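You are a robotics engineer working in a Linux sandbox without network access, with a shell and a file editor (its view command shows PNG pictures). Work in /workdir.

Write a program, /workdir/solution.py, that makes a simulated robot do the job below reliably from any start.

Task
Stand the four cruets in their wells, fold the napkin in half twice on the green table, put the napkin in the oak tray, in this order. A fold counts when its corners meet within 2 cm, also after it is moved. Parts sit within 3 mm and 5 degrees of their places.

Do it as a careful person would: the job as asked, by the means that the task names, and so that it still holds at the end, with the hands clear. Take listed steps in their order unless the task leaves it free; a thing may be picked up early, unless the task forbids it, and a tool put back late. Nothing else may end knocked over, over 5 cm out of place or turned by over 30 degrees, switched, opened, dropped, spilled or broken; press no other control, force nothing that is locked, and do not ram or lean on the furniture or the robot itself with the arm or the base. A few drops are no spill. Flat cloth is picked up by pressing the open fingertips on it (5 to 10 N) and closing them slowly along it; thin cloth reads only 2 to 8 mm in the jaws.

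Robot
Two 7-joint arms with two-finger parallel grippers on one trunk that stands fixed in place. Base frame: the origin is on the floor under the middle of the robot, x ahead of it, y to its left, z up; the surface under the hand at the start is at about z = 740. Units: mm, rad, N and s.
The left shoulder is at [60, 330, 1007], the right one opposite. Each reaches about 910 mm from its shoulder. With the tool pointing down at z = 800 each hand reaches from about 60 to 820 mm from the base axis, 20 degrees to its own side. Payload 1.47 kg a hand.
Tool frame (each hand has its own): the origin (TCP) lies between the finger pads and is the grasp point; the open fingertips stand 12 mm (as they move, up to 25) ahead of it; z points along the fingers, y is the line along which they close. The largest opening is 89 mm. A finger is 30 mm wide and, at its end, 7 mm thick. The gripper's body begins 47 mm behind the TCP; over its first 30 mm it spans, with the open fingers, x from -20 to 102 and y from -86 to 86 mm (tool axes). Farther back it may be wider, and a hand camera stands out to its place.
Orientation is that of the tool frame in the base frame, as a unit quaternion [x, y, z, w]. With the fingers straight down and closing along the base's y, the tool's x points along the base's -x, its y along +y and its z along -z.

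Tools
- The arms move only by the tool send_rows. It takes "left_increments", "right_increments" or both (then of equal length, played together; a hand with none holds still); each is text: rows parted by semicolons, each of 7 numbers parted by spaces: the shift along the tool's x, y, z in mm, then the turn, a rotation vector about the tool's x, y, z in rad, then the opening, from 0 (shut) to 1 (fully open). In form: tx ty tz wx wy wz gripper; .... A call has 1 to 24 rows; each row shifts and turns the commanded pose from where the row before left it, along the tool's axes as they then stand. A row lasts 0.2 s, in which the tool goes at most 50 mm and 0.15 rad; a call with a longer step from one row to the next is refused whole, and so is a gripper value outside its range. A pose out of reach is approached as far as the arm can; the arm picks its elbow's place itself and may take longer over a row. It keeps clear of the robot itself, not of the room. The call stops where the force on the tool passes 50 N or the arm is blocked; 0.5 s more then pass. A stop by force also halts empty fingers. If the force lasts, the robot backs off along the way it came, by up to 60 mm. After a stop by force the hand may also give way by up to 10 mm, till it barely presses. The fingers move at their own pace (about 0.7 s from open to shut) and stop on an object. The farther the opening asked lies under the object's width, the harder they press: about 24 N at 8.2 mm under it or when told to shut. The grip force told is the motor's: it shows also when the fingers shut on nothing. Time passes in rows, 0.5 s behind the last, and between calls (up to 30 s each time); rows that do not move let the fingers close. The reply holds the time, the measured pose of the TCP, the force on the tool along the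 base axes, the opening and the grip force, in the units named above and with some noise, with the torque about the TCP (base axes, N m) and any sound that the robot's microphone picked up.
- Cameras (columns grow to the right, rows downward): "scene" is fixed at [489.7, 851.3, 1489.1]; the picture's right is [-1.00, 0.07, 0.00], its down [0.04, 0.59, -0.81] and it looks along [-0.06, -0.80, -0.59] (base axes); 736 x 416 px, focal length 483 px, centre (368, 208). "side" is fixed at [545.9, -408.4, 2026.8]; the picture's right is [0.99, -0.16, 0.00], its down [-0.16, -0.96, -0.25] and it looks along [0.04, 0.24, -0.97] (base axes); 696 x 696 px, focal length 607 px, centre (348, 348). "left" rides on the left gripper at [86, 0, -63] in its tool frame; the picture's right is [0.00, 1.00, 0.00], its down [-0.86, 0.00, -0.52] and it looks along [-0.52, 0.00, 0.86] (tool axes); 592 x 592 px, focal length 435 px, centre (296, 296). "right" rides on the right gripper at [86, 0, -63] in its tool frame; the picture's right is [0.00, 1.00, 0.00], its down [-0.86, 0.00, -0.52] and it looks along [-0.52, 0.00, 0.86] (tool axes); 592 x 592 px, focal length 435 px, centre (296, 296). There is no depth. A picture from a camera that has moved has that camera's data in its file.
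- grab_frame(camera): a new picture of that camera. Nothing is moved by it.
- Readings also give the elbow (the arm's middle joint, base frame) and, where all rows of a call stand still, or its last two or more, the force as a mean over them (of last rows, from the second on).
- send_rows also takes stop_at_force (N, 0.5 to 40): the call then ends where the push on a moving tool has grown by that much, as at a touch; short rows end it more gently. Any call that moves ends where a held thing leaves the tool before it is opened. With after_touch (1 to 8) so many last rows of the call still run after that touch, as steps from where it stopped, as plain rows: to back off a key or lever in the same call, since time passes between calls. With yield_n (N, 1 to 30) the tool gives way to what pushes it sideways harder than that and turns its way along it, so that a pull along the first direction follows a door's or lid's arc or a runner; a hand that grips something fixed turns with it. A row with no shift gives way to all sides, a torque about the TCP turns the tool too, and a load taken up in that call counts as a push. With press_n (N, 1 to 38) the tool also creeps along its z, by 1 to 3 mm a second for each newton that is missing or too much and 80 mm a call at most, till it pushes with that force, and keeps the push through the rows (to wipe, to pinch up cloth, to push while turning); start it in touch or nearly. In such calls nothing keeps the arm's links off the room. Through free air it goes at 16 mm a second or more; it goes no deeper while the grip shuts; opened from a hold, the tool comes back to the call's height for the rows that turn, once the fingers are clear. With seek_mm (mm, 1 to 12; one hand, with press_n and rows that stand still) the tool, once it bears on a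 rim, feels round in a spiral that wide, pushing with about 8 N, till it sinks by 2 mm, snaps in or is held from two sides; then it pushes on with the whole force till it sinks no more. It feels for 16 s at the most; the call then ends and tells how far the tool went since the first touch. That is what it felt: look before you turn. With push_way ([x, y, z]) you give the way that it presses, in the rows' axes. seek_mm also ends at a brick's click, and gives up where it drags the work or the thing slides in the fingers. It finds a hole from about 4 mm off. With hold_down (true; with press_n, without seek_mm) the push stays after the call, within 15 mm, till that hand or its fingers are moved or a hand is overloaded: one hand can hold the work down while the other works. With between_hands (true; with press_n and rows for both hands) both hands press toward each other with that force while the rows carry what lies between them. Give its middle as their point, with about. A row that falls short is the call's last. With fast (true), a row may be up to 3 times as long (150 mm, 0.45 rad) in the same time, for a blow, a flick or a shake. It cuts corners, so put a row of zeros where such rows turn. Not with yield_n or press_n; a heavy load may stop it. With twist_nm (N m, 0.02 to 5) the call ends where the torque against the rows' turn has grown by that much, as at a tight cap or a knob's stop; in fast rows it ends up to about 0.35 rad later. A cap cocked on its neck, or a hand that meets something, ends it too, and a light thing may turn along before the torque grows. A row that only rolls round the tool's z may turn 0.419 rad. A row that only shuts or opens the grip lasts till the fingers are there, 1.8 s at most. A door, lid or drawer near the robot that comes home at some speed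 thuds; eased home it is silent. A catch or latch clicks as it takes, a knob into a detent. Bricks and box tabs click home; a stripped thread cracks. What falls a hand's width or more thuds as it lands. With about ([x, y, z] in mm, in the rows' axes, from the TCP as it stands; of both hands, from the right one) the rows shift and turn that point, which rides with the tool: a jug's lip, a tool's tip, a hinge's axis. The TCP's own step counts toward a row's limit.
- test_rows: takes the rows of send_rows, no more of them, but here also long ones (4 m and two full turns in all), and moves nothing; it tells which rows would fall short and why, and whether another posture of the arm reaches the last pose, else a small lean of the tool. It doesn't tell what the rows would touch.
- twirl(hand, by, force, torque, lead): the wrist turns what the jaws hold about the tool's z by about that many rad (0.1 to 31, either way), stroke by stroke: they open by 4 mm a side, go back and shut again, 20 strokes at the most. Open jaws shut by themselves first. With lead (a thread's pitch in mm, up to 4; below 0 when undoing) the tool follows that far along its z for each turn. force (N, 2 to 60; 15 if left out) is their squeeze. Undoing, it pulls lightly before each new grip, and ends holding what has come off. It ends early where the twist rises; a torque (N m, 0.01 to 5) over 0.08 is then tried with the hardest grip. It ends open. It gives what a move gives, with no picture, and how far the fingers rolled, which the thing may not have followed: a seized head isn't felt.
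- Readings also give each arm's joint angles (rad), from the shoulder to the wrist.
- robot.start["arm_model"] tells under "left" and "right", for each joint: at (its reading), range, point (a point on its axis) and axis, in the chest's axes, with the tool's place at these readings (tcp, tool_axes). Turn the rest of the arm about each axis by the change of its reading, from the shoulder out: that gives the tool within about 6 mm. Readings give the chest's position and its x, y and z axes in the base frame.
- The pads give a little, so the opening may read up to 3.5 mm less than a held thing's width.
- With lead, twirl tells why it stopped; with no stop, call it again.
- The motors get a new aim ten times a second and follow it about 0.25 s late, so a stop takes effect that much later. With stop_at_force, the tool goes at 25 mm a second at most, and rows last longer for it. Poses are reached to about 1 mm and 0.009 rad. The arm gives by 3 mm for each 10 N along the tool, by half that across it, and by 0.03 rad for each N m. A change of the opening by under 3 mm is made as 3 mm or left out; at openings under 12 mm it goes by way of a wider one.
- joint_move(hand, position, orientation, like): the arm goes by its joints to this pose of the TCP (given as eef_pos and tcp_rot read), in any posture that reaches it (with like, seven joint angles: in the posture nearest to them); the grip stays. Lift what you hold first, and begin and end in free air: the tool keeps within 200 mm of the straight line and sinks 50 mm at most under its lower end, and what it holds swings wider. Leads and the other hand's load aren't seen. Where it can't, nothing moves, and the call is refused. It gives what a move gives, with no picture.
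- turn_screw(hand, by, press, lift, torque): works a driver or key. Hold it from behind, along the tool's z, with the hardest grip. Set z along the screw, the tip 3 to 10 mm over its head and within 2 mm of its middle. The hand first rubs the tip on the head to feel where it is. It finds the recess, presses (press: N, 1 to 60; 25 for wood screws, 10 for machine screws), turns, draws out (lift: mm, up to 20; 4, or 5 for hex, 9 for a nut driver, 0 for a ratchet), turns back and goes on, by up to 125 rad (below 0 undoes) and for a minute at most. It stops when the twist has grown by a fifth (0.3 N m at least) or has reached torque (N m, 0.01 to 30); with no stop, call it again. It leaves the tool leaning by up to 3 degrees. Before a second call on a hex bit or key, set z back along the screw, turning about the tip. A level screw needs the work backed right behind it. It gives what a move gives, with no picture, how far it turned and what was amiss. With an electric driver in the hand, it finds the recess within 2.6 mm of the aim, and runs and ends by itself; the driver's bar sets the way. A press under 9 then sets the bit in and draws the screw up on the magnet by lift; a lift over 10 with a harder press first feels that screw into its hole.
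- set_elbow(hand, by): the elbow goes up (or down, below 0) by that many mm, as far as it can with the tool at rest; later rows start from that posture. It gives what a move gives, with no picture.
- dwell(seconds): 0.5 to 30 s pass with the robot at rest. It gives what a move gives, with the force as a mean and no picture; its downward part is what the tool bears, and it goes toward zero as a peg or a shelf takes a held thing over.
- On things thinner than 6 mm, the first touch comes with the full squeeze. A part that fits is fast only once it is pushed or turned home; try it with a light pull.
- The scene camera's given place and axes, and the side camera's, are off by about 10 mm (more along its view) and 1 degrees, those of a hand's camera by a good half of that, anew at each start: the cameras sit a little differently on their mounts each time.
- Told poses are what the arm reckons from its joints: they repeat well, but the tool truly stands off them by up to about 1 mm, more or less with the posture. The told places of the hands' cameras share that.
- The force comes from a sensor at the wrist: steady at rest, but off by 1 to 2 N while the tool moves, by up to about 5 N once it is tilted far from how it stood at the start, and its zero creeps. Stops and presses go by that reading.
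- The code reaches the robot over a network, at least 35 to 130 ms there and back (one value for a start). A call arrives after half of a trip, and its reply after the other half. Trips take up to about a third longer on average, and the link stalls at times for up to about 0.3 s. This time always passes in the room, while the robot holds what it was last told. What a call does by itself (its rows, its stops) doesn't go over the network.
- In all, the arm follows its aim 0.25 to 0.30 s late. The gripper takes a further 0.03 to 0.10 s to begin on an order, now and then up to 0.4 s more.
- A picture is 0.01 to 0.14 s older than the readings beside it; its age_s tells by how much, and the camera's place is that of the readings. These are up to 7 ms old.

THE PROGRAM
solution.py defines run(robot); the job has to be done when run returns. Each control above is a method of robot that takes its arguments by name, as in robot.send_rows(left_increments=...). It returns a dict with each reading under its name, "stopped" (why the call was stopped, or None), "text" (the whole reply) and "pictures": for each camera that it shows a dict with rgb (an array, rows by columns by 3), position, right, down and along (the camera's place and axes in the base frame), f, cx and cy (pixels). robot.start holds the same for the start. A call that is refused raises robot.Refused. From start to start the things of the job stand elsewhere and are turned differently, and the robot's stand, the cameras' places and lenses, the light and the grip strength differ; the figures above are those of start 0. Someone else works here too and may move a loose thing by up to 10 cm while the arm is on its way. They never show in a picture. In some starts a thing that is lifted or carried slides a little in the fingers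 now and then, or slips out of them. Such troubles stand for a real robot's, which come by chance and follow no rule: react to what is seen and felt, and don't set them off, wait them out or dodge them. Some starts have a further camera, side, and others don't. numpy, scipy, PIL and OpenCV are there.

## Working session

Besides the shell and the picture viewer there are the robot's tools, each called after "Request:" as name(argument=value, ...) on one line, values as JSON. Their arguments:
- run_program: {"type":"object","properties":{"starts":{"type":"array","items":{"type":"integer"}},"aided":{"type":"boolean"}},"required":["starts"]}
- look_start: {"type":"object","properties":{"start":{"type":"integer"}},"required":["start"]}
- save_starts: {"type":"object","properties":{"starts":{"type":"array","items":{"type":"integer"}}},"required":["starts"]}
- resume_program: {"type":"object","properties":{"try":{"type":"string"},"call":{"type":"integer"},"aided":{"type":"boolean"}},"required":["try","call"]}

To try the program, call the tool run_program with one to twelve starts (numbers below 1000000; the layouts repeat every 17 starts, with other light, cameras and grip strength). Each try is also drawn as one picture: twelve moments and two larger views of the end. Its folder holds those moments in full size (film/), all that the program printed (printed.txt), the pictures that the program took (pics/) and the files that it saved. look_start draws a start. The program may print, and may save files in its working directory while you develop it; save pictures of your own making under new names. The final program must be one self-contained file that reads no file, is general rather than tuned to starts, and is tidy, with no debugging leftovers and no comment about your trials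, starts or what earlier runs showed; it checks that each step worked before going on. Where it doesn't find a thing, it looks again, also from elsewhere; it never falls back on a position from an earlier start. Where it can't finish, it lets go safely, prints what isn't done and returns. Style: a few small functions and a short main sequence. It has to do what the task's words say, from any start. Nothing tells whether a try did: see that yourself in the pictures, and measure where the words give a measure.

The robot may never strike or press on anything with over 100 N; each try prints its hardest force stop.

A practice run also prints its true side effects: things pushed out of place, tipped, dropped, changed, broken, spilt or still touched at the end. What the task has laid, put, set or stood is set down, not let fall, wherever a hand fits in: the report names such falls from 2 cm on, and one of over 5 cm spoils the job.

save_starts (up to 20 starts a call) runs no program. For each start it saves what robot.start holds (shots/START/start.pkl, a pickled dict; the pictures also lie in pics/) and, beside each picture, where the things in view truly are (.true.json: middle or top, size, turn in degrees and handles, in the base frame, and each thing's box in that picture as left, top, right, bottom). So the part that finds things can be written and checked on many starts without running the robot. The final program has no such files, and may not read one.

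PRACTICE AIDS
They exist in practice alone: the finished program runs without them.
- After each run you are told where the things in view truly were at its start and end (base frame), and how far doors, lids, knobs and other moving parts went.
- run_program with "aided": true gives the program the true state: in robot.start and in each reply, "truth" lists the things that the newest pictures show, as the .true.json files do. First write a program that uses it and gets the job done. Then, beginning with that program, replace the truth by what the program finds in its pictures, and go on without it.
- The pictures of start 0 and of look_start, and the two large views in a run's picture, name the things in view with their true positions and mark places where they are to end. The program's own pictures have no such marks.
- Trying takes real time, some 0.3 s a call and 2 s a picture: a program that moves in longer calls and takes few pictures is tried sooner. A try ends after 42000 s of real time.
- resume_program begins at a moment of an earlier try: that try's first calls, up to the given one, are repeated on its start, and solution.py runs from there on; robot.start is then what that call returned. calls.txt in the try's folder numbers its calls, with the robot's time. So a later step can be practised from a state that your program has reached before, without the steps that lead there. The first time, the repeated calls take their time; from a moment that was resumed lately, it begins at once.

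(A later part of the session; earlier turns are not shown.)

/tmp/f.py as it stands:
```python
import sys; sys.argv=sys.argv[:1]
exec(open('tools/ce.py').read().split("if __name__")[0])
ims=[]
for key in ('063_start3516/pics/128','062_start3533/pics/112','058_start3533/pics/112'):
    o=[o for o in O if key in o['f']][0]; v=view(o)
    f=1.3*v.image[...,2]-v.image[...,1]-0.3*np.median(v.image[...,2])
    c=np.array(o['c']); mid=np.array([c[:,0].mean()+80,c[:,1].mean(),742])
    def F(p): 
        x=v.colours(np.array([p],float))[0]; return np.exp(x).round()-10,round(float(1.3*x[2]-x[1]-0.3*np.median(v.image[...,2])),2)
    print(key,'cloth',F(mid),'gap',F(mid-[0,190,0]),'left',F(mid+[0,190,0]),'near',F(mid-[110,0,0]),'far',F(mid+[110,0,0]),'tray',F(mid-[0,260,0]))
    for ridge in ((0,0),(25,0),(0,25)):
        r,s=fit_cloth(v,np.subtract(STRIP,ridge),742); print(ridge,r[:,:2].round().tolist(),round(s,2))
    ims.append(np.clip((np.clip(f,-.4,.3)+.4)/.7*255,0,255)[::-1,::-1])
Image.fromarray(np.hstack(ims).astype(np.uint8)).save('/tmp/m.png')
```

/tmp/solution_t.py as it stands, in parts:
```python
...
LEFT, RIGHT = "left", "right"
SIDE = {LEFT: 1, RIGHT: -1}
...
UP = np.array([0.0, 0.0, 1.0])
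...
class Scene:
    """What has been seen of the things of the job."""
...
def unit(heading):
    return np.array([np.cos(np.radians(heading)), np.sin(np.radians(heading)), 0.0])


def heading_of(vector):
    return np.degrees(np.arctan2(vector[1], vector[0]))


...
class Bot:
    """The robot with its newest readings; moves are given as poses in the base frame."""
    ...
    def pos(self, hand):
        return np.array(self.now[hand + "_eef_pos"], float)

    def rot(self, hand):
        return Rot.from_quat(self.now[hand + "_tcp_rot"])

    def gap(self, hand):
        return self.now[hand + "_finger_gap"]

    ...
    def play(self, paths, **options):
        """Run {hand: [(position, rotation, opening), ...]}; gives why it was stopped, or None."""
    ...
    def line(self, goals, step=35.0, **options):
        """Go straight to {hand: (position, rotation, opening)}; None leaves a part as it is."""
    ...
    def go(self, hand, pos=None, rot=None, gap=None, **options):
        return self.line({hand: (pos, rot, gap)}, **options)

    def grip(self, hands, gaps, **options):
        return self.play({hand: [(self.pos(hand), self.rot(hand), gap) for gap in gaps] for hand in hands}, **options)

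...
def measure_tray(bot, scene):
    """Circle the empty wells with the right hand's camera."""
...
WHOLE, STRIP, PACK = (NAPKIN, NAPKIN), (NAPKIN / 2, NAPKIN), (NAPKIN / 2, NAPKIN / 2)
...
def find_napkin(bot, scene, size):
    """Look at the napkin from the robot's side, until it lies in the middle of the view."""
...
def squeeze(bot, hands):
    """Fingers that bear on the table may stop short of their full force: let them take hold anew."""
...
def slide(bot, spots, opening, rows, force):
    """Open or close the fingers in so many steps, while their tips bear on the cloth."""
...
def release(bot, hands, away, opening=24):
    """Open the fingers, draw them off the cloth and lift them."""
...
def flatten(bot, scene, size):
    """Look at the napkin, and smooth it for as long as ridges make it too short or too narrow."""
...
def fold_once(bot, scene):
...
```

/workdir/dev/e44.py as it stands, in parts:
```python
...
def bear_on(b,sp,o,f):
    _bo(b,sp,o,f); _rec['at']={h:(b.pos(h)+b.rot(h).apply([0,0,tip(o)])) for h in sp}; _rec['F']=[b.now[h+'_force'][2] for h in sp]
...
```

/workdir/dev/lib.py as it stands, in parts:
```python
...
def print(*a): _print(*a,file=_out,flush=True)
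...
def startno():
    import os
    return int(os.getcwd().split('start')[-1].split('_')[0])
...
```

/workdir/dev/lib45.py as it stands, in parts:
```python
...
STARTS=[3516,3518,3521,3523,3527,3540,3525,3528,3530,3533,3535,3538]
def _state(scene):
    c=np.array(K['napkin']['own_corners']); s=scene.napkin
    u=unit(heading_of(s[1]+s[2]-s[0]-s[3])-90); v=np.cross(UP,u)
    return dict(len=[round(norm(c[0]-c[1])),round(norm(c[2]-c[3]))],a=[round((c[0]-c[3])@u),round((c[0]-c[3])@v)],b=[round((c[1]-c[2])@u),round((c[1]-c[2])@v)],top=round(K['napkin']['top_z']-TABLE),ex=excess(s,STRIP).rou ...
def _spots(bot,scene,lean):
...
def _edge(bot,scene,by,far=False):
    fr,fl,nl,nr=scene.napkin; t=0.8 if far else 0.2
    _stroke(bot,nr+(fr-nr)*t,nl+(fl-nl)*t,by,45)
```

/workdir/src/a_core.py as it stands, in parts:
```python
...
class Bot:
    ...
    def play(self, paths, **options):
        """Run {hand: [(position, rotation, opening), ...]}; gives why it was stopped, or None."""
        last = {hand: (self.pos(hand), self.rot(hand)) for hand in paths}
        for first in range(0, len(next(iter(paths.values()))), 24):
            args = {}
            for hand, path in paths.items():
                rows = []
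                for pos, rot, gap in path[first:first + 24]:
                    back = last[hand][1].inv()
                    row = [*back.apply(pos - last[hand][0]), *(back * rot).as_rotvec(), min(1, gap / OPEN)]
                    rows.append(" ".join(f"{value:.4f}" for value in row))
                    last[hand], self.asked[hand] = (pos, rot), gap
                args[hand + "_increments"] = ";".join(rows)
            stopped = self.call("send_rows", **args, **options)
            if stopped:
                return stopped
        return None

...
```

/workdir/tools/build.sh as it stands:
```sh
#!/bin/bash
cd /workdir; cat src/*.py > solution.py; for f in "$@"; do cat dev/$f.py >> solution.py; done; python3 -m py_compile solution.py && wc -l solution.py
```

Request:
run_program(starts=[3516,3518,3521,3523,3527,3540,3525,3528,3530,3533,3535,3538], aided=true)

```text
start 3516: the program ran to its end; ended at 100 s after 62 calls; force stops 0; side effects: tt napkin is still touched; picture: runs/087_start3516/film.png
truly, at the start (base frame, mm): salt shaker middle [550.0, 281.0, 771.0], turned -129.0 degrees; pepper shaker middle [653.0, 342.0, 773.0], turned 91.0 degrees; vinegar cruet middle [408.0, 330.0, 785.0], turned 124.0 degrees; oil cruet middle [737.0, 279.0, 785.0], turned -90.0 degrees; napkin middle [521.0, 6.0, 741.0], its own corners [[701.0, -150.0, 741.0], [675.0, 186.0, 741.0], [341.0, 160.0, 741.0], [363.0, -170.0, 741.0]], 100% lying open; green table top [695.0, -33.0, 740.0], turned 90.0 degrees; oak tray top [474.0, -330.0, 748.0], turned 90.0 degrees; oak tray middle [510.0, -330.0, 752.0], turned -90.0 degrees
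truly, at the end (base frame, mm): salt shaker middle [550.0, 281.0, 771.0], turned -129.0 degrees; pepper shaker middle [653.0, 342.0, 773.0], turned 91.0 degrees; vinegar cruet middle [408.0, 330.0, 785.0], turned 124.0 degrees; oil cruet middle [737.0, 279.0, 785.0], turned -90.0 degrees; napkin middle [501.0, 9.0, 744.0], its own corners [[421.0, -143.0, 741.0], [421.0, 160.0, 741.0], [420.0, 160.0, 742.0], [422.0, -141.0, 742.0]], 45% lying open; green table top [695.0, -33.0, 740.0], turned 90.0 degrees; oak tray top [474.0, -330.0, 748.0], turned 90.0 degrees; oak tray middle [510.0, -330.0, 752.0], turned -90.0 degrees; tray leaflet middle [841.0, -302.0, 873.0], turned -93.0 degrees

start 3518: the program ran to its end; ended at 127 s after 82 calls; force stops 0; side effects: tt napkin is still touched; picture: runs/087_start3518/film.png
truly, at the start (base frame, mm): salt shaker middle [389.0, 217.0, 771.0], turned 177.0 degrees; pepper shaker middle [458.0, 300.0, 773.0], turned -67.0 degrees; vinegar cruet middle [601.0, 383.0, 785.0], turned -100.0 degrees; oil cruet middle [683.0, 265.0, 785.0], turned 56.0 degrees; napkin middle [578.0, 68.0, 742.0], its own corners [[768.0, -73.0, 741.0], [723.0, 249.0, 741.0], [390.0, 204.0, 740.0], [432.0, -116.0, 741.0]], 98% lying open; green table top [745.0, -33.0, 740.0], turned 90.0 degrees; oak tray top [524.0, -330.0, 748.0], turned 90.0 degrees; oak tray middle [560.0, -330.0, 752.0], turned -90.0 degrees
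truly, at the end (base frame, mm): salt shaker middle [389.0, 217.0, 771.0], turned 177.0 degrees; pepper shaker middle [458.0, 300.0, 773.0], turned -67.0 degrees; vinegar cruet middle [601.0, 383.0, 785.0], turned -100.0 degrees; oil cruet middle [683.0, 265.0, 785.0], turned 56.0 degrees; napkin middle [519.0, 8.0, 744.0], its own corners [[441.0, -138.0, 741.0], [449.0, 170.0, 741.0], [420.0, 131.0, 741.0], [442.0, -142.0, 741.0]], 46% lying open; green table top [745.0, -33.0, 740.0], turned 90.0 degrees; oak tray top [524.0, -330.0, 748.0], turned 90.0 degrees; oak tray middle [560.0, -330.0, 752.0], turned -90.0 degrees; tray leaflet middle [978.0, -222.0, 873.0], turned -94.0 degrees

start 3521: the program ran to its end; ended at 112 s after 64 calls; force stops 0; side effects: tt napkin is still touched; picture: runs/087_start3521/film.png
truly, at the start (base frame, mm): salt shaker middle [296.0, 328.0, 771.0], turned -48.0 degrees; pepper shaker middle [296.0, 390.0, 773.0], turned -177.0 degrees; vinegar cruet middle [480.0, 376.0, 785.0], turned 64.0 degrees; oil cruet middle [706.0, 302.0, 785.0], turned 84.0 degrees; napkin middle [445.0, 82.0, 741.0], its own corners [[636.0, -60.0, 741.0], [586.0, 273.0, 741.0], [254.0, 222.0, 741.0], [300.0, -105.0, 741.0]], 100% lying open; green table top [595.0, 17.0, 740.0], turned 90.0 degrees; oak tray top [374.0, -280.0, 748.0], turned 90.0 degrees; oak tray middle [410.0, -280.0, 752.0], turned -90.0 degrees
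truly, at the end (base frame, mm): salt shaker middle [296.0, 328.0, 771.0], turned -48.0 degrees; pepper shaker middle [296.0, 390.0, 773.0], turned -177.0 degrees; vinegar cruet middle [480.0, 376.0, 785.0], turned 64.0 degrees; oil cruet middle [706.0, 302.0, 785.0], turned 84.0 degrees; napkin middle [498.0, 46.0, 744.0], its own corners [[421.0, -101.0, 741.0], [414.0, 194.0, 741.0], [402.0, 170.0, 741.0], [421.0, -100.0, 742.0]], 46% lying open; green table top [595.0, 17.0, 740.0], turned 90.0 degrees; oak tray top [374.0, -280.0, 748.0], turned 90.0 degrees; oak tray middle [410.0, -280.0, 752.0], turned -90.0 degrees; tray leaflet middle [816.0, -183.0, 873.0], turned -99.0 degrees

start 3523: the program ran to its end; ended at 103 s after 64 calls; force stops 0; side effects: tt napkin is still touched; picture: runs/087_start3523/film.png
truly, at the start (base frame, mm): salt shaker middle [575.0, 254.0, 771.0], turned 114.0 degrees; pepper shaker middle [456.0, 369.0, 773.0], turned 58.0 degrees; vinegar cruet middle [427.0, 229.0, 785.0], turned -125.0 degrees; oil cruet middle [605.0, 356.0, 785.0], turned -62.0 degrees; napkin middle [563.0, 6.0, 741.0], its own corners [[766.0, -120.0, 741.0], [689.0, 205.0, 741.0], [362.0, 130.0, 741.0], [435.0, -193.0, 741.0]], 100% lying open; green table top [745.0, -33.0, 740.0], turned 90.0 degrees; oak tray top [524.0, -330.0, 748.0], turned 90.0 degrees; oak tray middle [560.0, -330.0, 752.0], turned -90.0 degrees
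truly, at the end (base frame, mm): salt shaker middle [575.0, 254.0, 771.0], turned 114.0 degrees; pepper shaker middle [456.0, 369.0, 773.0], turned 58.0 degrees; vinegar cruet middle [427.0, 229.0, 785.0], turned -125.0 degrees; oil cruet middle [605.0, 356.0, 785.0], turned -62.0 degrees; napkin middle [520.0, 9.0, 743.0], its own corners [[441.0, -143.0, 741.0], [440.0, 157.0, 741.0], [438.0, 159.0, 742.0], [440.0, -141.0, 741.0]], 47% lying open; green table top [745.0, -33.0, 740.0], turned 90.0 degrees; oak tray top [524.0, -330.0, 748.0], turned 90.0 degrees; oak tray middle [560.0, -330.0, 752.0], turned -90.0 degrees; tray leaflet middle [968.0, -187.0, 873.0], turned -73.0 degrees

start 3527: the program ran to its end; ended at 103 s after 64 calls; force stops 0; side effects: tt napkin is still touched; picture: runs/087_start3527/film.png
truly, at the start (base frame, mm): salt shaker middle [315.0, 330.0, 771.0], turned -113.0 degrees; pepper shaker middle [484.0, 406.0, 773.0], turned 5.0 degrees; vinegar cruet middle [437.0, 273.0, 785.0], turned 61.0 degrees; oil cruet middle [549.0, 380.0, 785.0], turned -164.0 degrees; napkin middle [428.0, 4.0, 741.0], its own corners [[613.0, -146.0, 741.0], [577.0, 188.0, 741.0], [243.0, 152.0, 741.0], [275.0, -177.0, 741.0]], 100% lying open; green table top [595.0, -33.0, 740.0], turned 90.0 degrees; oak tray middle [410.0, -330.0, 752.0], turned -90.0 degrees; tray leaflet middle [802.0, -276.0, 873.0], turned -79.0 degrees
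truly, at the end (base frame, mm): salt shaker middle [315.0, 330.0, 771.0], turned -113.0 degrees; pepper shaker middle [484.0, 406.0, 773.0], turned 5.0 degrees; vinegar cruet middle [437.0, 273.0, 785.0], turned 61.0 degrees; oil cruet middle [549.0, 380.0, 785.0], turned -164.0 degrees; napkin middle [501.0, 10.0, 744.0], its own corners [[422.0, -141.0, 741.0], [421.0, 160.0, 741.0], [419.0, 160.0, 742.0], [422.0, -139.0, 742.0]], 45% lying open; oak tray middle [410.0, -330.0, 752.0], turned -90.0 degrees; tray leaflet middle [802.0, -276.0, 873.0], turned -79.0 degrees

start 3540: the program ran to its end; ended at 109 s after 65 calls; force stops 0; side effects: tt napkin is still touched; picture: runs/087_start3540/film.png
truly, at the start (base frame, mm): salt shaker middle [575.0, 254.0, 771.0], turned 114.0 degrees; pepper shaker middle [456.0, 369.0, 773.0], turned 58.0 degrees; vinegar cruet middle [427.0, 229.0, 785.0], turned -125.0 degrees; oil cruet middle [605.0, 356.0, 785.0], turned -62.0 degrees; napkin middle [563.0, 6.0, 741.0], its own corners [[766.0, -120.0, 741.0], [689.0, 205.0, 741.0], [362.0, 130.0, 741.0], [435.0, -193.0, 741.0]], 100% lying open; green table top [745.0, -33.0, 740.0], turned 90.0 degrees; oak tray top [524.0, -330.0, 748.0], turned 90.0 degrees; oak tray middle [560.0, -330.0, 752.0], turned -90.0 degrees
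truly, at the end (base frame, mm): salt shaker middle [575.0, 254.0, 771.0], turned 114.0 degrees; pepper shaker middle [456.0, 369.0, 773.0], turned 58.0 degrees; vinegar cruet middle [427.0, 229.0, 785.0], turned -125.0 degrees; oil cruet middle [605.0, 356.0, 785.0], turned -62.0 degrees; napkin middle [523.0, 11.0, 743.0], its own corners [[442.0, -141.0, 741.0], [444.0, 159.0, 741.0], [443.0, 162.0, 741.0], [443.0, -139.0, 742.0]], 45% lying open; green table top [745.0, -33.0, 740.0], turned 90.0 degrees; oak tray top [524.0, -330.0, 748.0], turned 90.0 degrees; oak tray middle [560.0, -330.0, 752.0], turned -90.0 degrees; tray leaflet middle [968.0, -187.0, 873.0], turned -73.0 degrees

start 3525: the program ran to its end; ended at 113 s after 65 calls; force stops 0; side effects: tt napkin is still touched; picture: runs/087_start3525/film.png
truly, at the start (base frame, mm): salt shaker middle [663.0, 227.0, 771.0], turned 57.0 degrees; pepper shaker middle [487.0, 255.0, 773.0], turned 172.0 degrees; vinegar cruet middle [361.0, 366.0, 785.0], turned -7.0 degrees; oil cruet middle [251.0, 401.0, 785.0], turned -129.0 degrees; napkin middle [408.0, 55.0, 741.0], its own corners [[592.0, -96.0, 741.0], [558.0, 238.0, 741.0], [224.0, 204.0, 741.0], [254.0, -125.0, 741.0]], 100% lying open; green table top [595.0, -33.0, 740.0], turned 90.0 degrees; oak tray top [374.0, -330.0, 748.0], turned 90.0 degrees; oak tray middle [410.0, -330.0, 752.0], turned -90.0 degrees; tray leaflet middle [780.0, -297.0, 873.0], turned -95.0 degrees
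truly, at the end (base frame, mm): salt shaker middle [663.0, 227.0, 771.0], turned 57.0 degrees; pepper shaker middle [487.0, 255.0, 773.0], turned 172.0 degrees; vinegar cruet middle [361.0, 366.0, 785.0], turned -7.0 degrees; oil cruet middle [251.0, 401.0, 785.0], turned -129.0 degrees; napkin middle [503.0, 11.0, 744.0], its own corners [[432.0, -154.0, 741.0], [433.0, 171.0, 741.0], [422.0, 162.0, 741.0], [422.0, -135.0, 741.0]], 46% lying open; green table top [595.0, -33.0, 740.0], turned 90.0 degrees; oak tray top [374.0, -330.0, 748.0], turned 90.0 degrees; oak tray middle [410.0, -330.0, 752.0], turned -90.0 degrees; tray leaflet middle [780.0, -297.0, 873.0], turned -95.0 degrees

start 3528: the program ran to its end; ended at 100 s after 62 calls; force stops 0; side effects: tt napkin is still touched; picture: runs/087_start3528/film.png
truly, at the start (base frame, mm): salt shaker middle [593.0, 268.0, 771.0], turned 111.0 degrees; pepper shaker middle [343.0, 316.0, 773.0], turned -168.0 degrees; vinegar cruet middle [490.0, 387.0, 785.0], turned 0.0 degrees; oil cruet middle [766.0, 340.0, 785.0], turned -51.0 degrees; napkin middle [447.0, 63.0, 741.0], its own corners [[642.0, -75.0, 741.0], [583.0, 256.0, 741.0], [254.0, 198.0, 741.0], [307.0, -129.0, 741.0]], 100% lying open; green table top [645.0, -33.0, 740.0], turned 90.0 degrees; oak tray top [424.0, -330.0, 748.0], turned 90.0 degrees; oak tray middle [460.0, -330.0, 752.0], turned -90.0 degrees
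truly, at the end (base frame, mm): salt shaker middle [593.0, 268.0, 771.0], turned 111.0 degrees; pepper shaker middle [343.0, 316.0, 773.0], turned -168.0 degrees; vinegar cruet middle [490.0, 387.0, 785.0], turned 0.0 degrees; oil cruet middle [766.0, 340.0, 785.0], turned -51.0 degrees; napkin middle [499.0, 7.0, 744.0], its own corners [[420.0, -140.0, 741.0], [421.0, 162.0, 741.0], [400.0, 132.0, 741.0], [421.0, -139.0, 742.0]], 46% lying open; green table top [645.0, -33.0, 740.0], turned 90.0 degrees; oak tray top [424.0, -330.0, 748.0], turned 90.0 degrees; tray leaflet middle [850.0, -193.0, 873.0], turned -98.0 degrees; oak tray middle [460.0, -330.0, 752.0], turned -90.0 degrees

start 3530: the program ran to its end; ended at 104 s after 61 calls; force stops 0; side effects: tt napkin is still touched; picture: runs/087_start3530/film.png
truly, at the start (base frame, mm): salt shaker middle [424.0, 228.0, 771.0], turned 151.0 degrees; pepper shaker middle [724.0, 218.0, 773.0], turned 13.0 degrees; vinegar cruet middle [520.0, 232.0, 785.0], turned 95.0 degrees; oil cruet middle [713.0, 292.0, 785.0], turned -131.0 degrees; napkin middle [518.0, 11.0, 741.0], its own corners [[707.0, -134.0, 741.0], [661.0, 200.0, 741.0], [329.0, 154.0, 741.0], [371.0, -174.0, 741.0]], 100% lying open; green table top [695.0, -33.0, 740.0], turned 90.0 degrees; oak tray top [474.0, -330.0, 748.0], turned 90.0 degrees; oak tray middle [510.0, -330.0, 752.0], turned -90.0 degrees
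truly, at the end (base frame, mm): salt shaker middle [424.0, 228.0, 771.0], turned 151.0 degrees; pepper shaker middle [724.0, 218.0, 773.0], turned 13.0 degrees; vinegar cruet middle [520.0, 232.0, 785.0], turned 95.0 degrees; oil cruet middle [713.0, 292.0, 785.0], turned -131.0 degrees; napkin middle [503.0, 10.0, 744.0], its own corners [[423.0, -140.0, 741.0], [425.0, 161.0, 741.0], [424.0, 160.0, 741.0], [423.0, -138.0, 742.0]], 46% lying open; green table top [695.0, -33.0, 740.0], turned 90.0 degrees; oak tray top [474.0, -330.0, 748.0], turned 90.0 degrees; oak tray middle [510.0, -330.0, 752.0], turned -90.0 degrees; tray leaflet middle [928.0, -227.0, 873.0], turned -94.0 degrees

start 3533: the program ran to its end; ended at 111 s after 64 calls; force stops 0; side effects: tt napkin is still touched; picture: runs/087_start3533/film.png
truly, at the start (base frame, mm): salt shaker middle [550.0, 281.0, 771.0], turned -129.0 degrees; pepper shaker middle [653.0, 342.0, 773.0], turned 91.0 degrees; vinegar cruet middle [408.0, 330.0, 785.0], turned 124.0 degrees; oil cruet middle [737.0, 279.0, 785.0], turned -90.0 degrees; napkin middle [521.0, 6.0, 741.0], its own corners [[701.0, -150.0, 741.0], [675.0, 186.0, 741.0], [341.0, 160.0, 741.0], [363.0, -170.0, 741.0]], 100% lying open; green table top [695.0, -33.0, 740.0], turned 90.0 degrees; oak tray top [474.0, -330.0, 748.0], turned 90.0 degrees; oak tray middle [510.0, -330.0, 752.0], turned -90.0 degrees; tray leaflet middle [841.0, -302.0, 873.0], turned -93.0 degrees
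truly, at the end (base frame, mm): salt shaker middle [550.0, 281.0, 771.0], turned -129.0 degrees; pepper shaker middle [653.0, 342.0, 773.0], turned 91.0 degrees; vinegar cruet middle [408.0, 330.0, 785.0], turned 124.0 degrees; oil cruet middle [737.0, 279.0, 785.0], turned -90.0 degrees; napkin middle [498.0, 9.0, 744.0], its own corners [[417.0, -139.0, 741.0], [418.0, 157.0, 741.0], [416.0, 156.0, 741.0], [416.0, -138.0, 741.0]], 46% lying open; green table top [695.0, -33.0, 740.0], turned 90.0 degrees; oak tray top [474.0, -330.0, 748.0], turned 90.0 degrees; oak tray middle [510.0, -330.0, 752.0], turned -90.0 degrees; tray leaflet middle [841.0, -302.0, 873.0], turned -93.0 degrees

start 3535: the program ran to its end; ended at 127 s after 75 calls; force stops 0; side effects: tt napkin is still touched; picture: runs/087_start3535/film.png
truly, at the start (base frame, mm): salt shaker middle [389.0, 217.0, 771.0], turned 177.0 degrees; pepper shaker middle [458.0, 300.0, 773.0], turned -67.0 degrees; vinegar cruet middle [601.0, 382.0, 785.0], turned -100.0 degrees; oil cruet middle [683.0, 264.0, 785.0], turned 56.0 degrees; napkin middle [578.0, 68.0, 742.0], its own corners [[768.0, -73.0, 741.0], [723.0, 249.0, 741.0], [390.0, 204.0, 740.0], [432.0, -116.0, 741.0]], 98% lying open; green table top [745.0, -33.0, 740.0], turned 90.0 degrees; oak tray top [524.0, -330.0, 748.0], turned 90.0 degrees; oak tray middle [560.0, -330.0, 752.0], turned -90.0 degrees
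truly, at the end (base frame, mm): salt shaker middle [389.0, 217.0, 771.0], turned 177.0 degrees; pepper shaker middle [458.0, 300.0, 773.0], turned -67.0 degrees; vinegar cruet middle [601.0, 382.0, 785.0], turned -100.0 degrees; oil cruet middle [683.0, 264.0, 785.0], turned 56.0 degrees; napkin middle [518.0, 10.0, 744.0], its own corners [[432.0, -133.0, 741.0], [443.0, 161.0, 741.0], [438.0, 155.0, 741.0], [433.0, -137.0, 741.0]], 45% lying open; green table top [745.0, -33.0, 740.0], turned 90.0 degrees; oak tray top [524.0, -330.0, 748.0], turned 90.0 degrees; oak tray middle [560.0, -330.0, 752.0], turned -90.0 degrees; tray leaflet middle [978.0, -222.0, 873.0], turned -94.0 degrees

start 3538: the program ran to its end; ended at 94 s after 60 calls; force stops 0; side effects: tt napkin is still touched; picture: runs/087_start3538/film.png
truly, at the start (base frame, mm): salt shaker middle [296.0, 328.0, 771.0], turned -48.0 degrees; pepper shaker middle [296.0, 390.0, 773.0], turned -177.0 degrees; vinegar cruet middle [480.0, 376.0, 785.0], turned 64.0 degrees; oil cruet middle [706.0, 302.0, 785.0], turned 84.0 degrees; napkin middle [445.0, 82.0, 741.0], its own corners [[636.0, -60.0, 741.0], [586.0, 273.0, 741.0], [254.0, 222.0, 741.0], [300.0, -105.0, 741.0]], 100% lying open; green table top [595.0, 17.0, 740.0], turned 90.0 degrees; oak tray top [374.0, -280.0, 748.0], turned 90.0 degrees; oak tray middle [410.0, -280.0, 752.0], turned -90.0 degrees
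truly, at the end (base frame, mm): salt shaker middle [296.0, 328.0, 771.0], turned -48.0 degrees; pepper shaker middle [296.0, 390.0, 773.0], turned -177.0 degrees; vinegar cruet middle [480.0, 376.0, 785.0], turned 64.0 degrees; oil cruet middle [706.0, 302.0, 785.0], turned 84.0 degrees; napkin middle [499.0, 49.0, 744.0], its own corners [[421.0, -102.0, 741.0], [417.0, 196.0, 741.0], [415.0, 195.0, 741.0], [420.0, -98.0, 742.0]], 47% lying open; oak tray top [374.0, -280.0, 748.0], turned 90.0 degrees; oak tray middle [410.0, -280.0, 752.0], turned -90.0 degrees; tray leaflet middle [816.0, -183.0, 873.0], turned -99.0 degrees
```

```bash
cd /workdir && tail -4 runs/087_start3516/log.txt | cut -c1-200; for d in runs/087_*; do echo "${d#*start} $(grep -E 'lay_pack|squeeze' $d/all.txt | tail -1 | cut -c1-10) $(tail -4 $d/all.txt | awk '{print $1, $3}' | tr '\n' ' ') $(tail -1 $d/all.txt | grep -oE 'gap [0-9.]+ [0-9.]+' | tr '\n' ' ')"; done; ls runs/087_start3518/*.png
```

```text
                                                                                   ~^^^^^^^^^^^^^^^^^
KeyError: 'right_eef_pos'

END real 145 t 100.0 TRUE pairs 2 2 all 338 top 744 [[420, -159], [420, 179], [418, 178], [418, -158]]
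3516 60 98.4 [' 58 ['bear_on'] 59 [] 60 ['squeeze'] 61 []  gap 3.3 21.4 gap 4.4 20.4 
3518 80 125.3 [ 78 [] 79 ['squeeze'] 80 ['squeeze'] 81 []  gap 2.9 22.4 gap 2.1 22.3 
3521 62 110.0 [ 60 [] 61 ['squeeze'] 62 ['squeeze'] 63 []  gap 3.2 21.3 gap 3.7 16.1 
3523 62 101.0 [ 60 ['bear_on'] 61 [] 62 ['squeeze'] 63 []  gap 2.7 22.2 gap 4.1 22.1 
3525 63 111.6 [ 61 [] 62 ['squeeze'] 63 ['squeeze'] 64 []  gap 2.9 28.2 gap 2.1 26.8 
3527 62 101.3 [ 60 ['bear_on'] 61 [] 62 ['squeeze'] 63 []  gap 2.9 20.8 gap 4.0 21.0 
3528 60 98.6 [' 58 [] 59 ['squeeze'] 60 ['squeeze'] 61 []  gap 2.4 27.9 gap 2.0 24.5 
3530 59 102.4 [ 57 ['bear_on'] 58 [] 59 ['squeeze'] 60 []  gap 2.8 27.7 gap 3.6 28.0 
3533 62 109.4 [ 60 ['bear_on'] 61 [] 62 ['squeeze'] 63 []  gap 2.6 27.7 gap 4.0 28.3 
3535 73 125.5 [ 71 ['bear_on'] 72 [] 73 ['squeeze'] 74 []  gap 2.7 28.0 gap 2.4 21.0 
3538 58 92.3 [' 56 ['bear_on'] 57 [] 58 ['squeeze'] 59 []  gap 2.9 27.9 gap 4.0 28.4 
3540 63 106.9 [ 61 ['bear_on'] 62 [] 63 ['squeeze'] 64 []  gap 3.2 21.3 gap 4.5 21.0 
runs/087_start3518/film.png
runs/087_start3518/pk_a0_right.png
```

```bash
cd /workdir && for s in 3516 3523 3530 3518 3521 3525 3528 3535; do echo "== $s"; tail -5 runs/087_start$s/all.txt | sed -E 's/ el \[[^]]*\] q \[[^]]*\]//g; s/send_rows//' | cut -c1-190; done
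```

```text
== 3516
57 92.8 ['bear_on']  l [571.9, 9.6, 769.0] F [-0.9, 0.4, 0.3] gap 48.1 0.1 r [436.2, 8.1, 770.0] F [0.1, 0.3, 0.2] gap 48.1 0.1
58 94.1 ['bear_on']  l [571.9, 8.7, 765.6] F [-1.2, 0.9, 9.0] gap 48.8 1.4 r [438.8, 10.0, 766.9] F [-1.9, -0.3, 9.7] gap 49.2 1.6
59 95.8 []  l [572.3, 7.3, 767.3] F [-1.2, 0.0, 11.2] gap 3.3 20.7 r [439.5, 11.3, 768.8] F [-0.9, 1.1, 11.9] gap 5.5 13.3
60 98.4 ['squeeze']  r [439.8, 10.9, 769.2] F [0.0, 0.5, 0.5] gap 4.4 21.0
61 100.0 []  l [570.7, 10.1, 777.8] F [-1.1, 0.6, 0.2] gap 3.3 21.4 r [437.7, 8.5, 780.3] F [-0.2, 0.1, 0.0] gap 4.4 20.4
== 3523
59 95.9 ['bear_on']  l [593.4, 9.8, 768.4] F [-0.5, -0.2, 0.0] gap 47.5 0.1 r [456.7, 8.7, 769.6] F [-0.3, 0.2, -0.4] gap 47.5 0.1
60 97.2 ['bear_on']  l [593.7, 8.9, 766.5] F [-0.4, 0.7, 9.9] gap 48.3 1.3 r [458.5, 10.5, 767.6] F [-1.8, -1.4, 11.1] gap 48.9 1.7
61 99.1 []  l [594.6, 8.0, 767.9] F [-0.6, 0.2, 10.5] gap 3.2 22.0 r [459.6, 11.0, 769.6] F [-0.7, -0.5, 11.1] gap 5.7 5.4
62 101.0 ['squeeze']  r [459.2, 11.3, 769.6] F [0.0, 0.3, 1.5] gap 4.1 21.8
63 102.6 []  l [592.4, 9.7, 777.8] F [-0.2, -0.1, -0.3] gap 2.7 22.2 r [457.6, 8.3, 780.5] F [-0.1, 0.0, -0.4] gap 4.1 22.1
== 3530
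56 97.5 ['bear_on']  l [571.5, 10.5, 769.7] F [0.3, -0.4, 0.3] gap 47.9 0.0 r [433.7, 9.1, 770.0] F [-0.1, 0.0, 0.4] gap 47.9 0.1
57 98.7 ['bear_on']  l [570.1, 9.5, 766.2] F [-0.5, 0.1, 8.9] gap 48.4 1.3 r [436.0, 11.0, 766.8] F [-1.4, -1.5, 10.1] gap 48.7 1.9
58 100.1 []  l [571.2, 8.8, 767.7] F [-0.6, -0.1, 11.2] gap 4.5 12.6 r [437.0, 12.0, 768.8] F [-0.1, 0.5, 11.1] gap 5.6 12.9
59 102.4 ['squeeze']  l [571.4, 8.9, 767.8] F [0.2, -0.3, 0.4] gap 2.8 28.0 r [437.3, 11.7, 769.3] F [-0.1, -0.4, 3.3] gap 3.6 28.4
60 104.0 []  l [569.4, 10.9, 777.9] F [0.2, -0.3, 0.2] gap 2.8 27.7 r [435.5, 8.9, 779.7] F [0.1, -0.2, 0.4] gap 3.6 28.0
== 3518
77 115.8 ['bear_on']  l [596.1, 10.2, 765.9] F [-0.5, 1.4, 9.5] gap 48.8 1.7 r [459.8, 8.8, 767.0] F [-1.1, -1.5, 10.0] gap 49.2 2.6
78 117.3 []  l [596.5, 9.5, 767.7] F [-1.6, 2.2, 11.3] gap 5.1 4.7 r [461.4, 8.6, 768.9] F [-0.7, -2.1, 11.8] gap 5.1 5.3
79 123.9 ['squeeze']  l [596.7, 9.0, 768.0] F [-0.8, 0.2, 1.2] gap 2.9 22.2 r [461.6, 8.6, 769.1] F [0.8, -0.1, 0.6] gap 2.5 4.4
80 125.3 ['squeeze']  r [461.7, 8.6, 769.2] F [0.6, 0.1, 0.5] gap 2.1 22.0
81 126.9 []  l [595.1, 10.5, 779.0] F [0.0, 0.2, 0.4] gap 2.9 22.4 r [459.2, 7.6, 780.5] F [0.3, -0.1, 0.2] gap 2.1 22.3
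== 3521
59 99.9 ['bear_on']  l [575.7, 49.4, 765.8] F [-0.4, 1.0, 9.5] gap 49.2 1.7 r [439.8, 49.2, 767.1] F [-0.2, -1.4, 10.8] gap 47.1 1.9
60 101.7 []  l [575.7, 48.7, 767.4] F [-0.5, -1.1, 9.5] gap 3.7 20.1 r [440.1, 49.2, 768.7] F [-0.3, -2.3, 11.6] gap 5.3 3.5
61 108.4 ['squeeze']  r [440.3, 49.7, 768.9] F [1.0, 0.0, 2.1] gap 3.9 7.7
62 110.0 ['squeeze']  r [440.6, 49.0, 768.7] F [0.2, 0.2, 2.7] gap 3.7 15.9
63 111.7 []  l [574.3, 50.5, 778.2] F [-0.2, -0.4, 0.6] gap 3.2 21.3 r [438.2, 47.1, 779.7] F [0.5, 0.2, -0.2] gap 3.7 16.1
== 3525
60 101.0 ['bear_on']  l [575.2, 12.0, 766.1] F [-0.8, 0.5, 9.9] gap 49.1 1.8 r [440.0, 12.7, 767.3] F [-1.2, -0.1, 9.1] gap 48.9 1.6
61 102.4 []  l [575.7, 11.8, 767.4] F [0.0, 0.5, 10.2] gap 3.6 8.4 r [440.1, 13.5, 768.6] F [0.9, 1.7, 10.2] gap 3.1 7.1
62 110.0 ['squeeze']  l [576.0, 11.3, 767.5] F [-0.3, 0.0, 1.9] gap 2.9 28.5 r [439.8, 13.5, 769.0] F [0.3, 0.2, 3.0] gap 2.1 14.2
63 111.6 ['squeeze']  r [440.3, 13.6, 769.0] F [-0.3, -0.3, 2.9] gap 2.1 26.4
64 113.2 []  l [573.9, 12.3, 777.9] F [0.1, -0.4, 0.1] gap 2.9 28.2 r [438.5, 9.9, 779.8] F [0.0, 0.2, 0.0] gap 2.1 26.8
== 3528
57 88.4 ['bear_on']  l [574.3, 8.1, 766.8] F [-0.5, 0.7, 11.0] gap 45.6 2.0 r [440.4, 10.4, 767.0] F [0.2, 1.2, 7.3] gap 47.9 1.1
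58 89.9 []  l [574.6, 8.3, 767.7] F [0.7, -0.3, 9.7] gap 4.1 7.8 r [440.9, 10.3, 769.0] F [0.5, -0.5, 11.1] gap 3.7 12.7
59 96.6 ['squeeze']  l [574.8, 8.0, 767.8] F [0.5, 0.1, 2.1] gap 3.7 10.8 r [441.2, 10.6, 769.1] F [0.8, -0.3, 2.5] gap 2.4 14.6
60 98.6 ['squeeze']  l [574.6, 7.9, 767.9] F [0.0, 0.1, 0.8] gap 2.4 27.6 r [440.9, 10.8, 769.1] F [0.9, -0.2, 2.5] gap 2.0 24.9
61 100.2 []  l [572.9, 9.9, 778.4] F [0.3, 0.1, 0.3] gap 2.4 27.9 r [439.2, 7.5, 779.8] F [0.6, 0.0, 0.1] gap 2.0 24.5
== 3535
70 119.8 ['bear_on']  l [592.8, 11.4, 769.6] F [0.4, 0.1, 0.7] gap 47.5 0.1 r [455.9, 8.1, 769.4] F [-1.3, -0.5, 0.4] gap 48.1 0.0
71 121.0 ['bear_on']  l [592.9, 10.6, 766.2] F [-0.5, 1.5, 10.5] gap 48.1 1.1 r [458.9, 10.2, 767.1] F [-2.0, -1.2, 10.2] gap 48.9 1.9
72 122.8 []  l [593.5, 10.3, 767.5] F [-0.1, 0.9, 9.8] gap 3.5 11.6 r [459.5, 10.6, 769.1] F [0.0, 0.0, 10.1] gap 2.7 6.8
73 125.5 ['squeeze']  l [593.3, 10.2, 767.7] F [0.4, -0.1, 0.5] gap 2.7 27.6 r [459.4, 10.8, 769.3] F [-0.5, 0.0, 2.1] gap 2.4 20.4
74 127.1 []  l [592.0, 11.0, 778.7] F [-0.5, -0.1, 0.0] gap 2.7 28.0 r [457.3, 8.5, 780.3] F [0.0, 0.0, -0.1] gap 2.4 21.0
```

```bash
cd /workdir && for s in 3516 3518 3521 3525 3528; do echo "== $s"; grep -vE "^(Trace|  File|    |KeyE|END|$)" runs/087_start$s/log.txt | tail -4 | cut -c1-260; done; echo; python3 - <<'E'
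import glob,re
# all second-fold pinches in logged runs: duration of the squeeze calls against the reading
import collections
rows=[]
for f in sorted(glob.glob('/workdir/runs/08[5-7]_*/all.txt')):
    L=[l for l in open(f)]
    for i,l in enumerate(L):
        if "['squeeze']" in l and "['squeeze']" not in L[i-1]:
            t0=float(L[i-1].split()[1]); t1=float(l.split()[1])
            j=i
            while j+1<len(L) and "['squeeze']" in L[j+1]: j+=1
            g0=re.findall(r'gap ([\d.]+) ([\d.]+)',L[i-1]); g=re.findall(r'gap ([\d.]+) ([\d.]+)',L[j+1]) if j+1<len(L) else None
            xs=re.findall(r'[lr] \[([\d.-]+), ([\d.-]+)',L[i-1])
            if len(xs)==2 and abs(float(xs[0][0])-float(xs[1][0]))>100 and abs(float(xs[0][1])-float(xs[1][1]))<60:
                rows.append((f.split('/')[3],round(t1-t0,1),j-i+1,g0,g))
for r in sorted(rows,key=lambda r:r[1]):
    if r[0][:3]!='086': print(r[0],r[1],r[2],' '.join('%s@%s'%x for x in r[3]),'->',' '.join('%s@%s'%x for x in r[4] or []))
E
```

```text
== 3516
37 t56 squeeze ('r', 1.9, 20.5) ('l', 1.9, 21.0)
48 t76 spot_cloth [[588, -159], [586, 179], [422, 178], [418, -160]] [338. 164. 338. 170.] 0.97 TRUE pairs 2 2 all 338 top 744 [[420, -159], [420, 179], [418, 178], [418, -158]]
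48 t76 is_neat True
60 t98 squeeze ('l', 3.3, 20.8) ('r', 4.4, 21.0)
== 3518
55 t78 squeeze ('r', 2.1, 21.9) ('l', 2.1, 22.0)
67 t98 spot_cloth [[614, -159], [609, 178], [443, 179], [440, -162]] [338. 166. 341. 174.] 0.93 TRUE pairs 4 6 all 341 top 749 [[442, -157], [443, 180], [439, 175], [441, -161]]
67 t98 is_neat True
80 t125 squeeze ('l', 2.9, 22.3) ('r', 2.1, 22.0)
== 3521
38 t62 squeeze ('r', 2.1, 17.3) ('l', 2.1, 21.4)
49 t81 spot_cloth [[589, -119], [589, 218], [421, 217], [420, -120]] [338. 168. 337. 170.] 0.94 TRUE pairs 1 2 all 338 top 743 [[421, -120], [420, 218], [418, 217], [421, -119]]
49 t81 is_neat True
62 t110 squeeze ('l', 3.7, 21.1) ('r', 3.7, 15.9)
== 3525
39 t65 squeeze ('r', 2.1, 27.6) ('l', 2.1, 18.1)
50 t84 spot_cloth [[589, -158], [589, 181], [423, 182], [418, -160]] [338. 166. 341. 171.] 0.92 TRUE pairs 4 2 all 341 top 759 [[420, -160], [422, 179], [423, 181], [418, -157]]
50 t84 is_neat True
63 t112 squeeze ('l', 2.9, 28.1) ('r', 2.1, 26.4)
== 3528
36 t52 squeeze ('r', 2.0, 27.8) ('l', 2.0, 28.0)
47 t70 spot_cloth [[589, -160], [588, 178], [422, 179], [419, -160]] [338. 167. 339. 170.] 0.97 TRUE pairs 3 2 all 339 top 743 [[422, -160], [421, 178], [420, 179], [420, -158]]
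47 t70 is_neat True
60 t99 squeeze ('l', 2.4, 27.6) ('r', 2.0, 24.9)
```

```bash
cd /workdir && cat > tools/sq.py <<'E'
import glob,re,sys
rows=[]
for f in sorted(sum((glob.glob('/workdir/runs/%s_*/all.txt'%r) for r in sys.argv[1:]),[])):
    L=[l for l in open(f)]
    for i,l in enumerate(L):
        if "['squeeze']" in l and "['squeeze']" not in L[i-1]:
            t=[float(x.split()[1]) for x in L[i-1:i+5]]
            j=i
            while j+1<len(L) and "['squeeze']" in L[j+1]: j+=1
            g0=re.findall(r'gap ([\d.]+) ([\d.]+)',L[i-1]); g=re.findall(r'gap ([\d.]+) ([\d.]+)',L[j+1]) if j+1<len(L) else None
            xs=re.findall(r' [lr] \[([\d.-]+), ([\d.-]+)',L[i-1])
            if len(xs)==2 and abs(float(xs[0][0])-float(xs[1][0]))>100 and abs(float(xs[0][1])-float(xs[1][1]))<60:
                rows.append((f.split('/')[3],[round(t[k+1]-t[k],1) for k in range(j-i+1)],g0,g))
for r in sorted(rows,key=lambda r:r[1]):
    print(r[0].replace('_start',' '),r[1],' '.join('%s@%s'%x for x in r[2]),'->',' '.join('%s@%s'%x for x in r[3] or []))
E
python3 tools/sq.py 085 087
```

```text
087 3523 [1.9] 3.2@22.0 5.7@5.4 -> 2.7@22.2 4.1@22.1
087 3538 [2.1] 3.5@10.5 4.0@28.0 -> 2.9@27.9 4.0@28.4
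087 3530 [2.3] 4.5@12.6 5.6@12.9 -> 2.8@27.7 3.6@28.0
085 3641 [2.4] 3.8@9.6 4.8@11.2 -> 3.2@18.7 3.8@27.0
085 3676 [2.4] 4.4@14.5 4.4@5.5 -> 2.9@27.8 3.2@27.7
085 3605 [2.6] 11.6@0.8 13.9@2.2 -> 2.7@20.0 2.0@19.2
087 3516 [2.6] 3.3@20.7 5.5@13.3 -> 3.3@21.4 4.4@20.4
087 3540 [2.6] 4.8@12.0 6.1@7.8 -> 3.2@21.3 4.5@21.0
085 3571 [2.7] 5.2@7.5 5.2@13.5 -> 2.8@26.6 4.0@27.0
085 3654 [2.7] 4.0@11.0 4.0@6.2 -> 2.9@27.4 3.6@27.9
087 3527 [2.7] 4.3@5.8 6.8@8.8 -> 2.9@20.8 4.0@21.0
087 3535 [2.7] 3.5@11.6 2.7@6.8 -> 2.7@28.0 2.4@21.0
085 3611 [3.8] 5.1@6.7 6.8@9.0 -> 3.2@20.0 4.3@20.1
087 3518 [6.6, 1.4] 5.1@4.7 5.1@5.3 -> 2.9@22.4 2.1@22.3
087 3521 [6.7, 1.6] 3.7@20.1 5.3@3.5 -> 3.2@21.3 3.7@16.1
087 3528 [6.7, 2.0] 4.1@7.8 3.7@12.7 -> 2.4@27.9 2.0@24.5
085 3605 [6.7, 2.2] 6.0@5.5 7.7@19.2 -> 2.7@20.2 3.6@19.8
085 3670 [6.8, 1.6] 4.8@2.2 4.8@3.7 -> 3.2@27.5 1.6@17.3
085 3670 [6.8, 1.7] 14.7@1.9 13.6@2.0 -> 2.8@28.3 3.2@21.9
085 3614 [6.9, 1.6] 3.6@9.7 4.1@7.4 -> 2.7@28.4 2.4@20.8
085 3614 [7.1, 6.2, 1.4] 4.1@11.1 3.6@11.3 -> 2.7@25.4 3.6@17.2
085 3680 [7.3] 3.9@13.8 5.1@13.7 -> 2.7@25.2 3.9@28.1
087 3533 [7.5] 4.3@8.8 5.0@12.3 -> 2.6@27.7 4.0@28.3
087 3525 [7.6, 1.6] 3.6@8.4 3.1@7.1 -> 2.9@28.2 2.1@26.8
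085 3654 [8.0, 1.6] 2.9@28.4 6.1@11.8 -> 2.9@27.1 2.2@20.2
085 3691 [8.1] 4.4@7.6 5.1@12.2 -> 2.9@27.7 4.0@27.9
085 3666 [11.2, 1.6] 4.8@7.1 5.5@12.2 -> 2.8@26.8 3.5@26.8
```

```bash
cd /workdir && cat > dev/e47.py <<'E'

from PIL import Image
def _peek(bot,scene,tag=None):
    r=bot.robot.grab_frame(camera='right'); p=r['pictures']['right']
    if tag: Image.fromarray(np.asarray(p['rgb'],np.uint8)).save('pk_%s_right.png'%tag)
    t=[t for t in r['truth'] if t['name']=='napkin']
    if not t: return None
    c=np.array(t[0]['own_corners']); s=scene.napkin
    u=unit(heading_of(s[1]+s[2]-s[0]-s[3])-90); v=np.cross(UP,u)
    return [round(x) for x in (c-bot.pos(RIGHT))@v*[-1,1,1,-1]]
_t=[0]
def _g(bot):
    dt=bot.now['time_s']-_t[0]; _t[0]=bot.now['time_s']
    return '%.1fs '%dt+' '.join('%.1f@%d'%(bot.gap(h),bot.now[h+'_grasp_force']) for h in SIDE)
def _lift(bot,spots,by): bot.play({hand: [(bot.pos(hand) + UP * by, bot.rot(hand), 0)] * 5 for hand in spots})
def A(bot,spots,n):
    slide(bot,spots,0,1,10); n('sl',1); squeeze(bot,spots); n('sq')
def B(bot,spots,n):
    slide(bot,spots,0,1,10); n('sl',1)
def C(bot,spots,n):
    slide(bot,spots,4,1,10); n('sl',1); bot.grip(spots,[0,0]); n('sh')
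def D(bot,spots,n):
    slide(bot,spots,0,1,10); n('sl',1)
    bot.play({h:[(bot.pos(h),bot.rot(h),bot.gap(h)+5)] for h in spots}); n('op'); bot.grip(spots,[0]); n('sh')
VAR=[A,B,C,D]
def _cycle(bot,scene,i,var):
    b=_state(scene); out=['%s %d'%(var.__name__,i),'pre%s'%[b['a'][1],b['b'][1],b['top']]]
    def n(tag,peek=0,save=None):
        out.append(tag+' '+_g(bot)+(' %s'%_peek(bot,scene,save) if peek else ''))
    spots=_spots(bot,scene,14)
    bear_on(bot,spots,48,10); _g(bot)
    var(bot,spots,n)
    _lift(bot,spots,40); n('up',1,'b%d'%i)
    print('CYC',' | '.join(out))
    bot.line({hand: (bot.pos(hand) - UP * 32, None, None) for hand in spots}, step=8)
    bot.grip(spots, [0, 0], press_n=8); slide(bot, spots, 70, 3, 8); release(bot, spots, UP * 40, 70)
    bot.go(LEFT, bot.pos(LEFT) + [0, 350, 30])
    if i<NT-1: find_napkin(bot,scene,STRIP); _edge(bot,scene,22); flatten(bot,scene,STRIP)
NT=5
def _run(robot):
    k=STARTS.index(startno())
    bot,scene=Bot(robot),Scene(); measure_tray(bot,scene)
    try:
        fold_once(bot,scene)
        for i in range(NT): _cycle(bot,scene,i,VAR[(i+k)%len(VAR)])
    except Failed as e: print('Stopped',e)
E
tools/build.sh log lib45 e47
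```

```text
1400 solution.py
```

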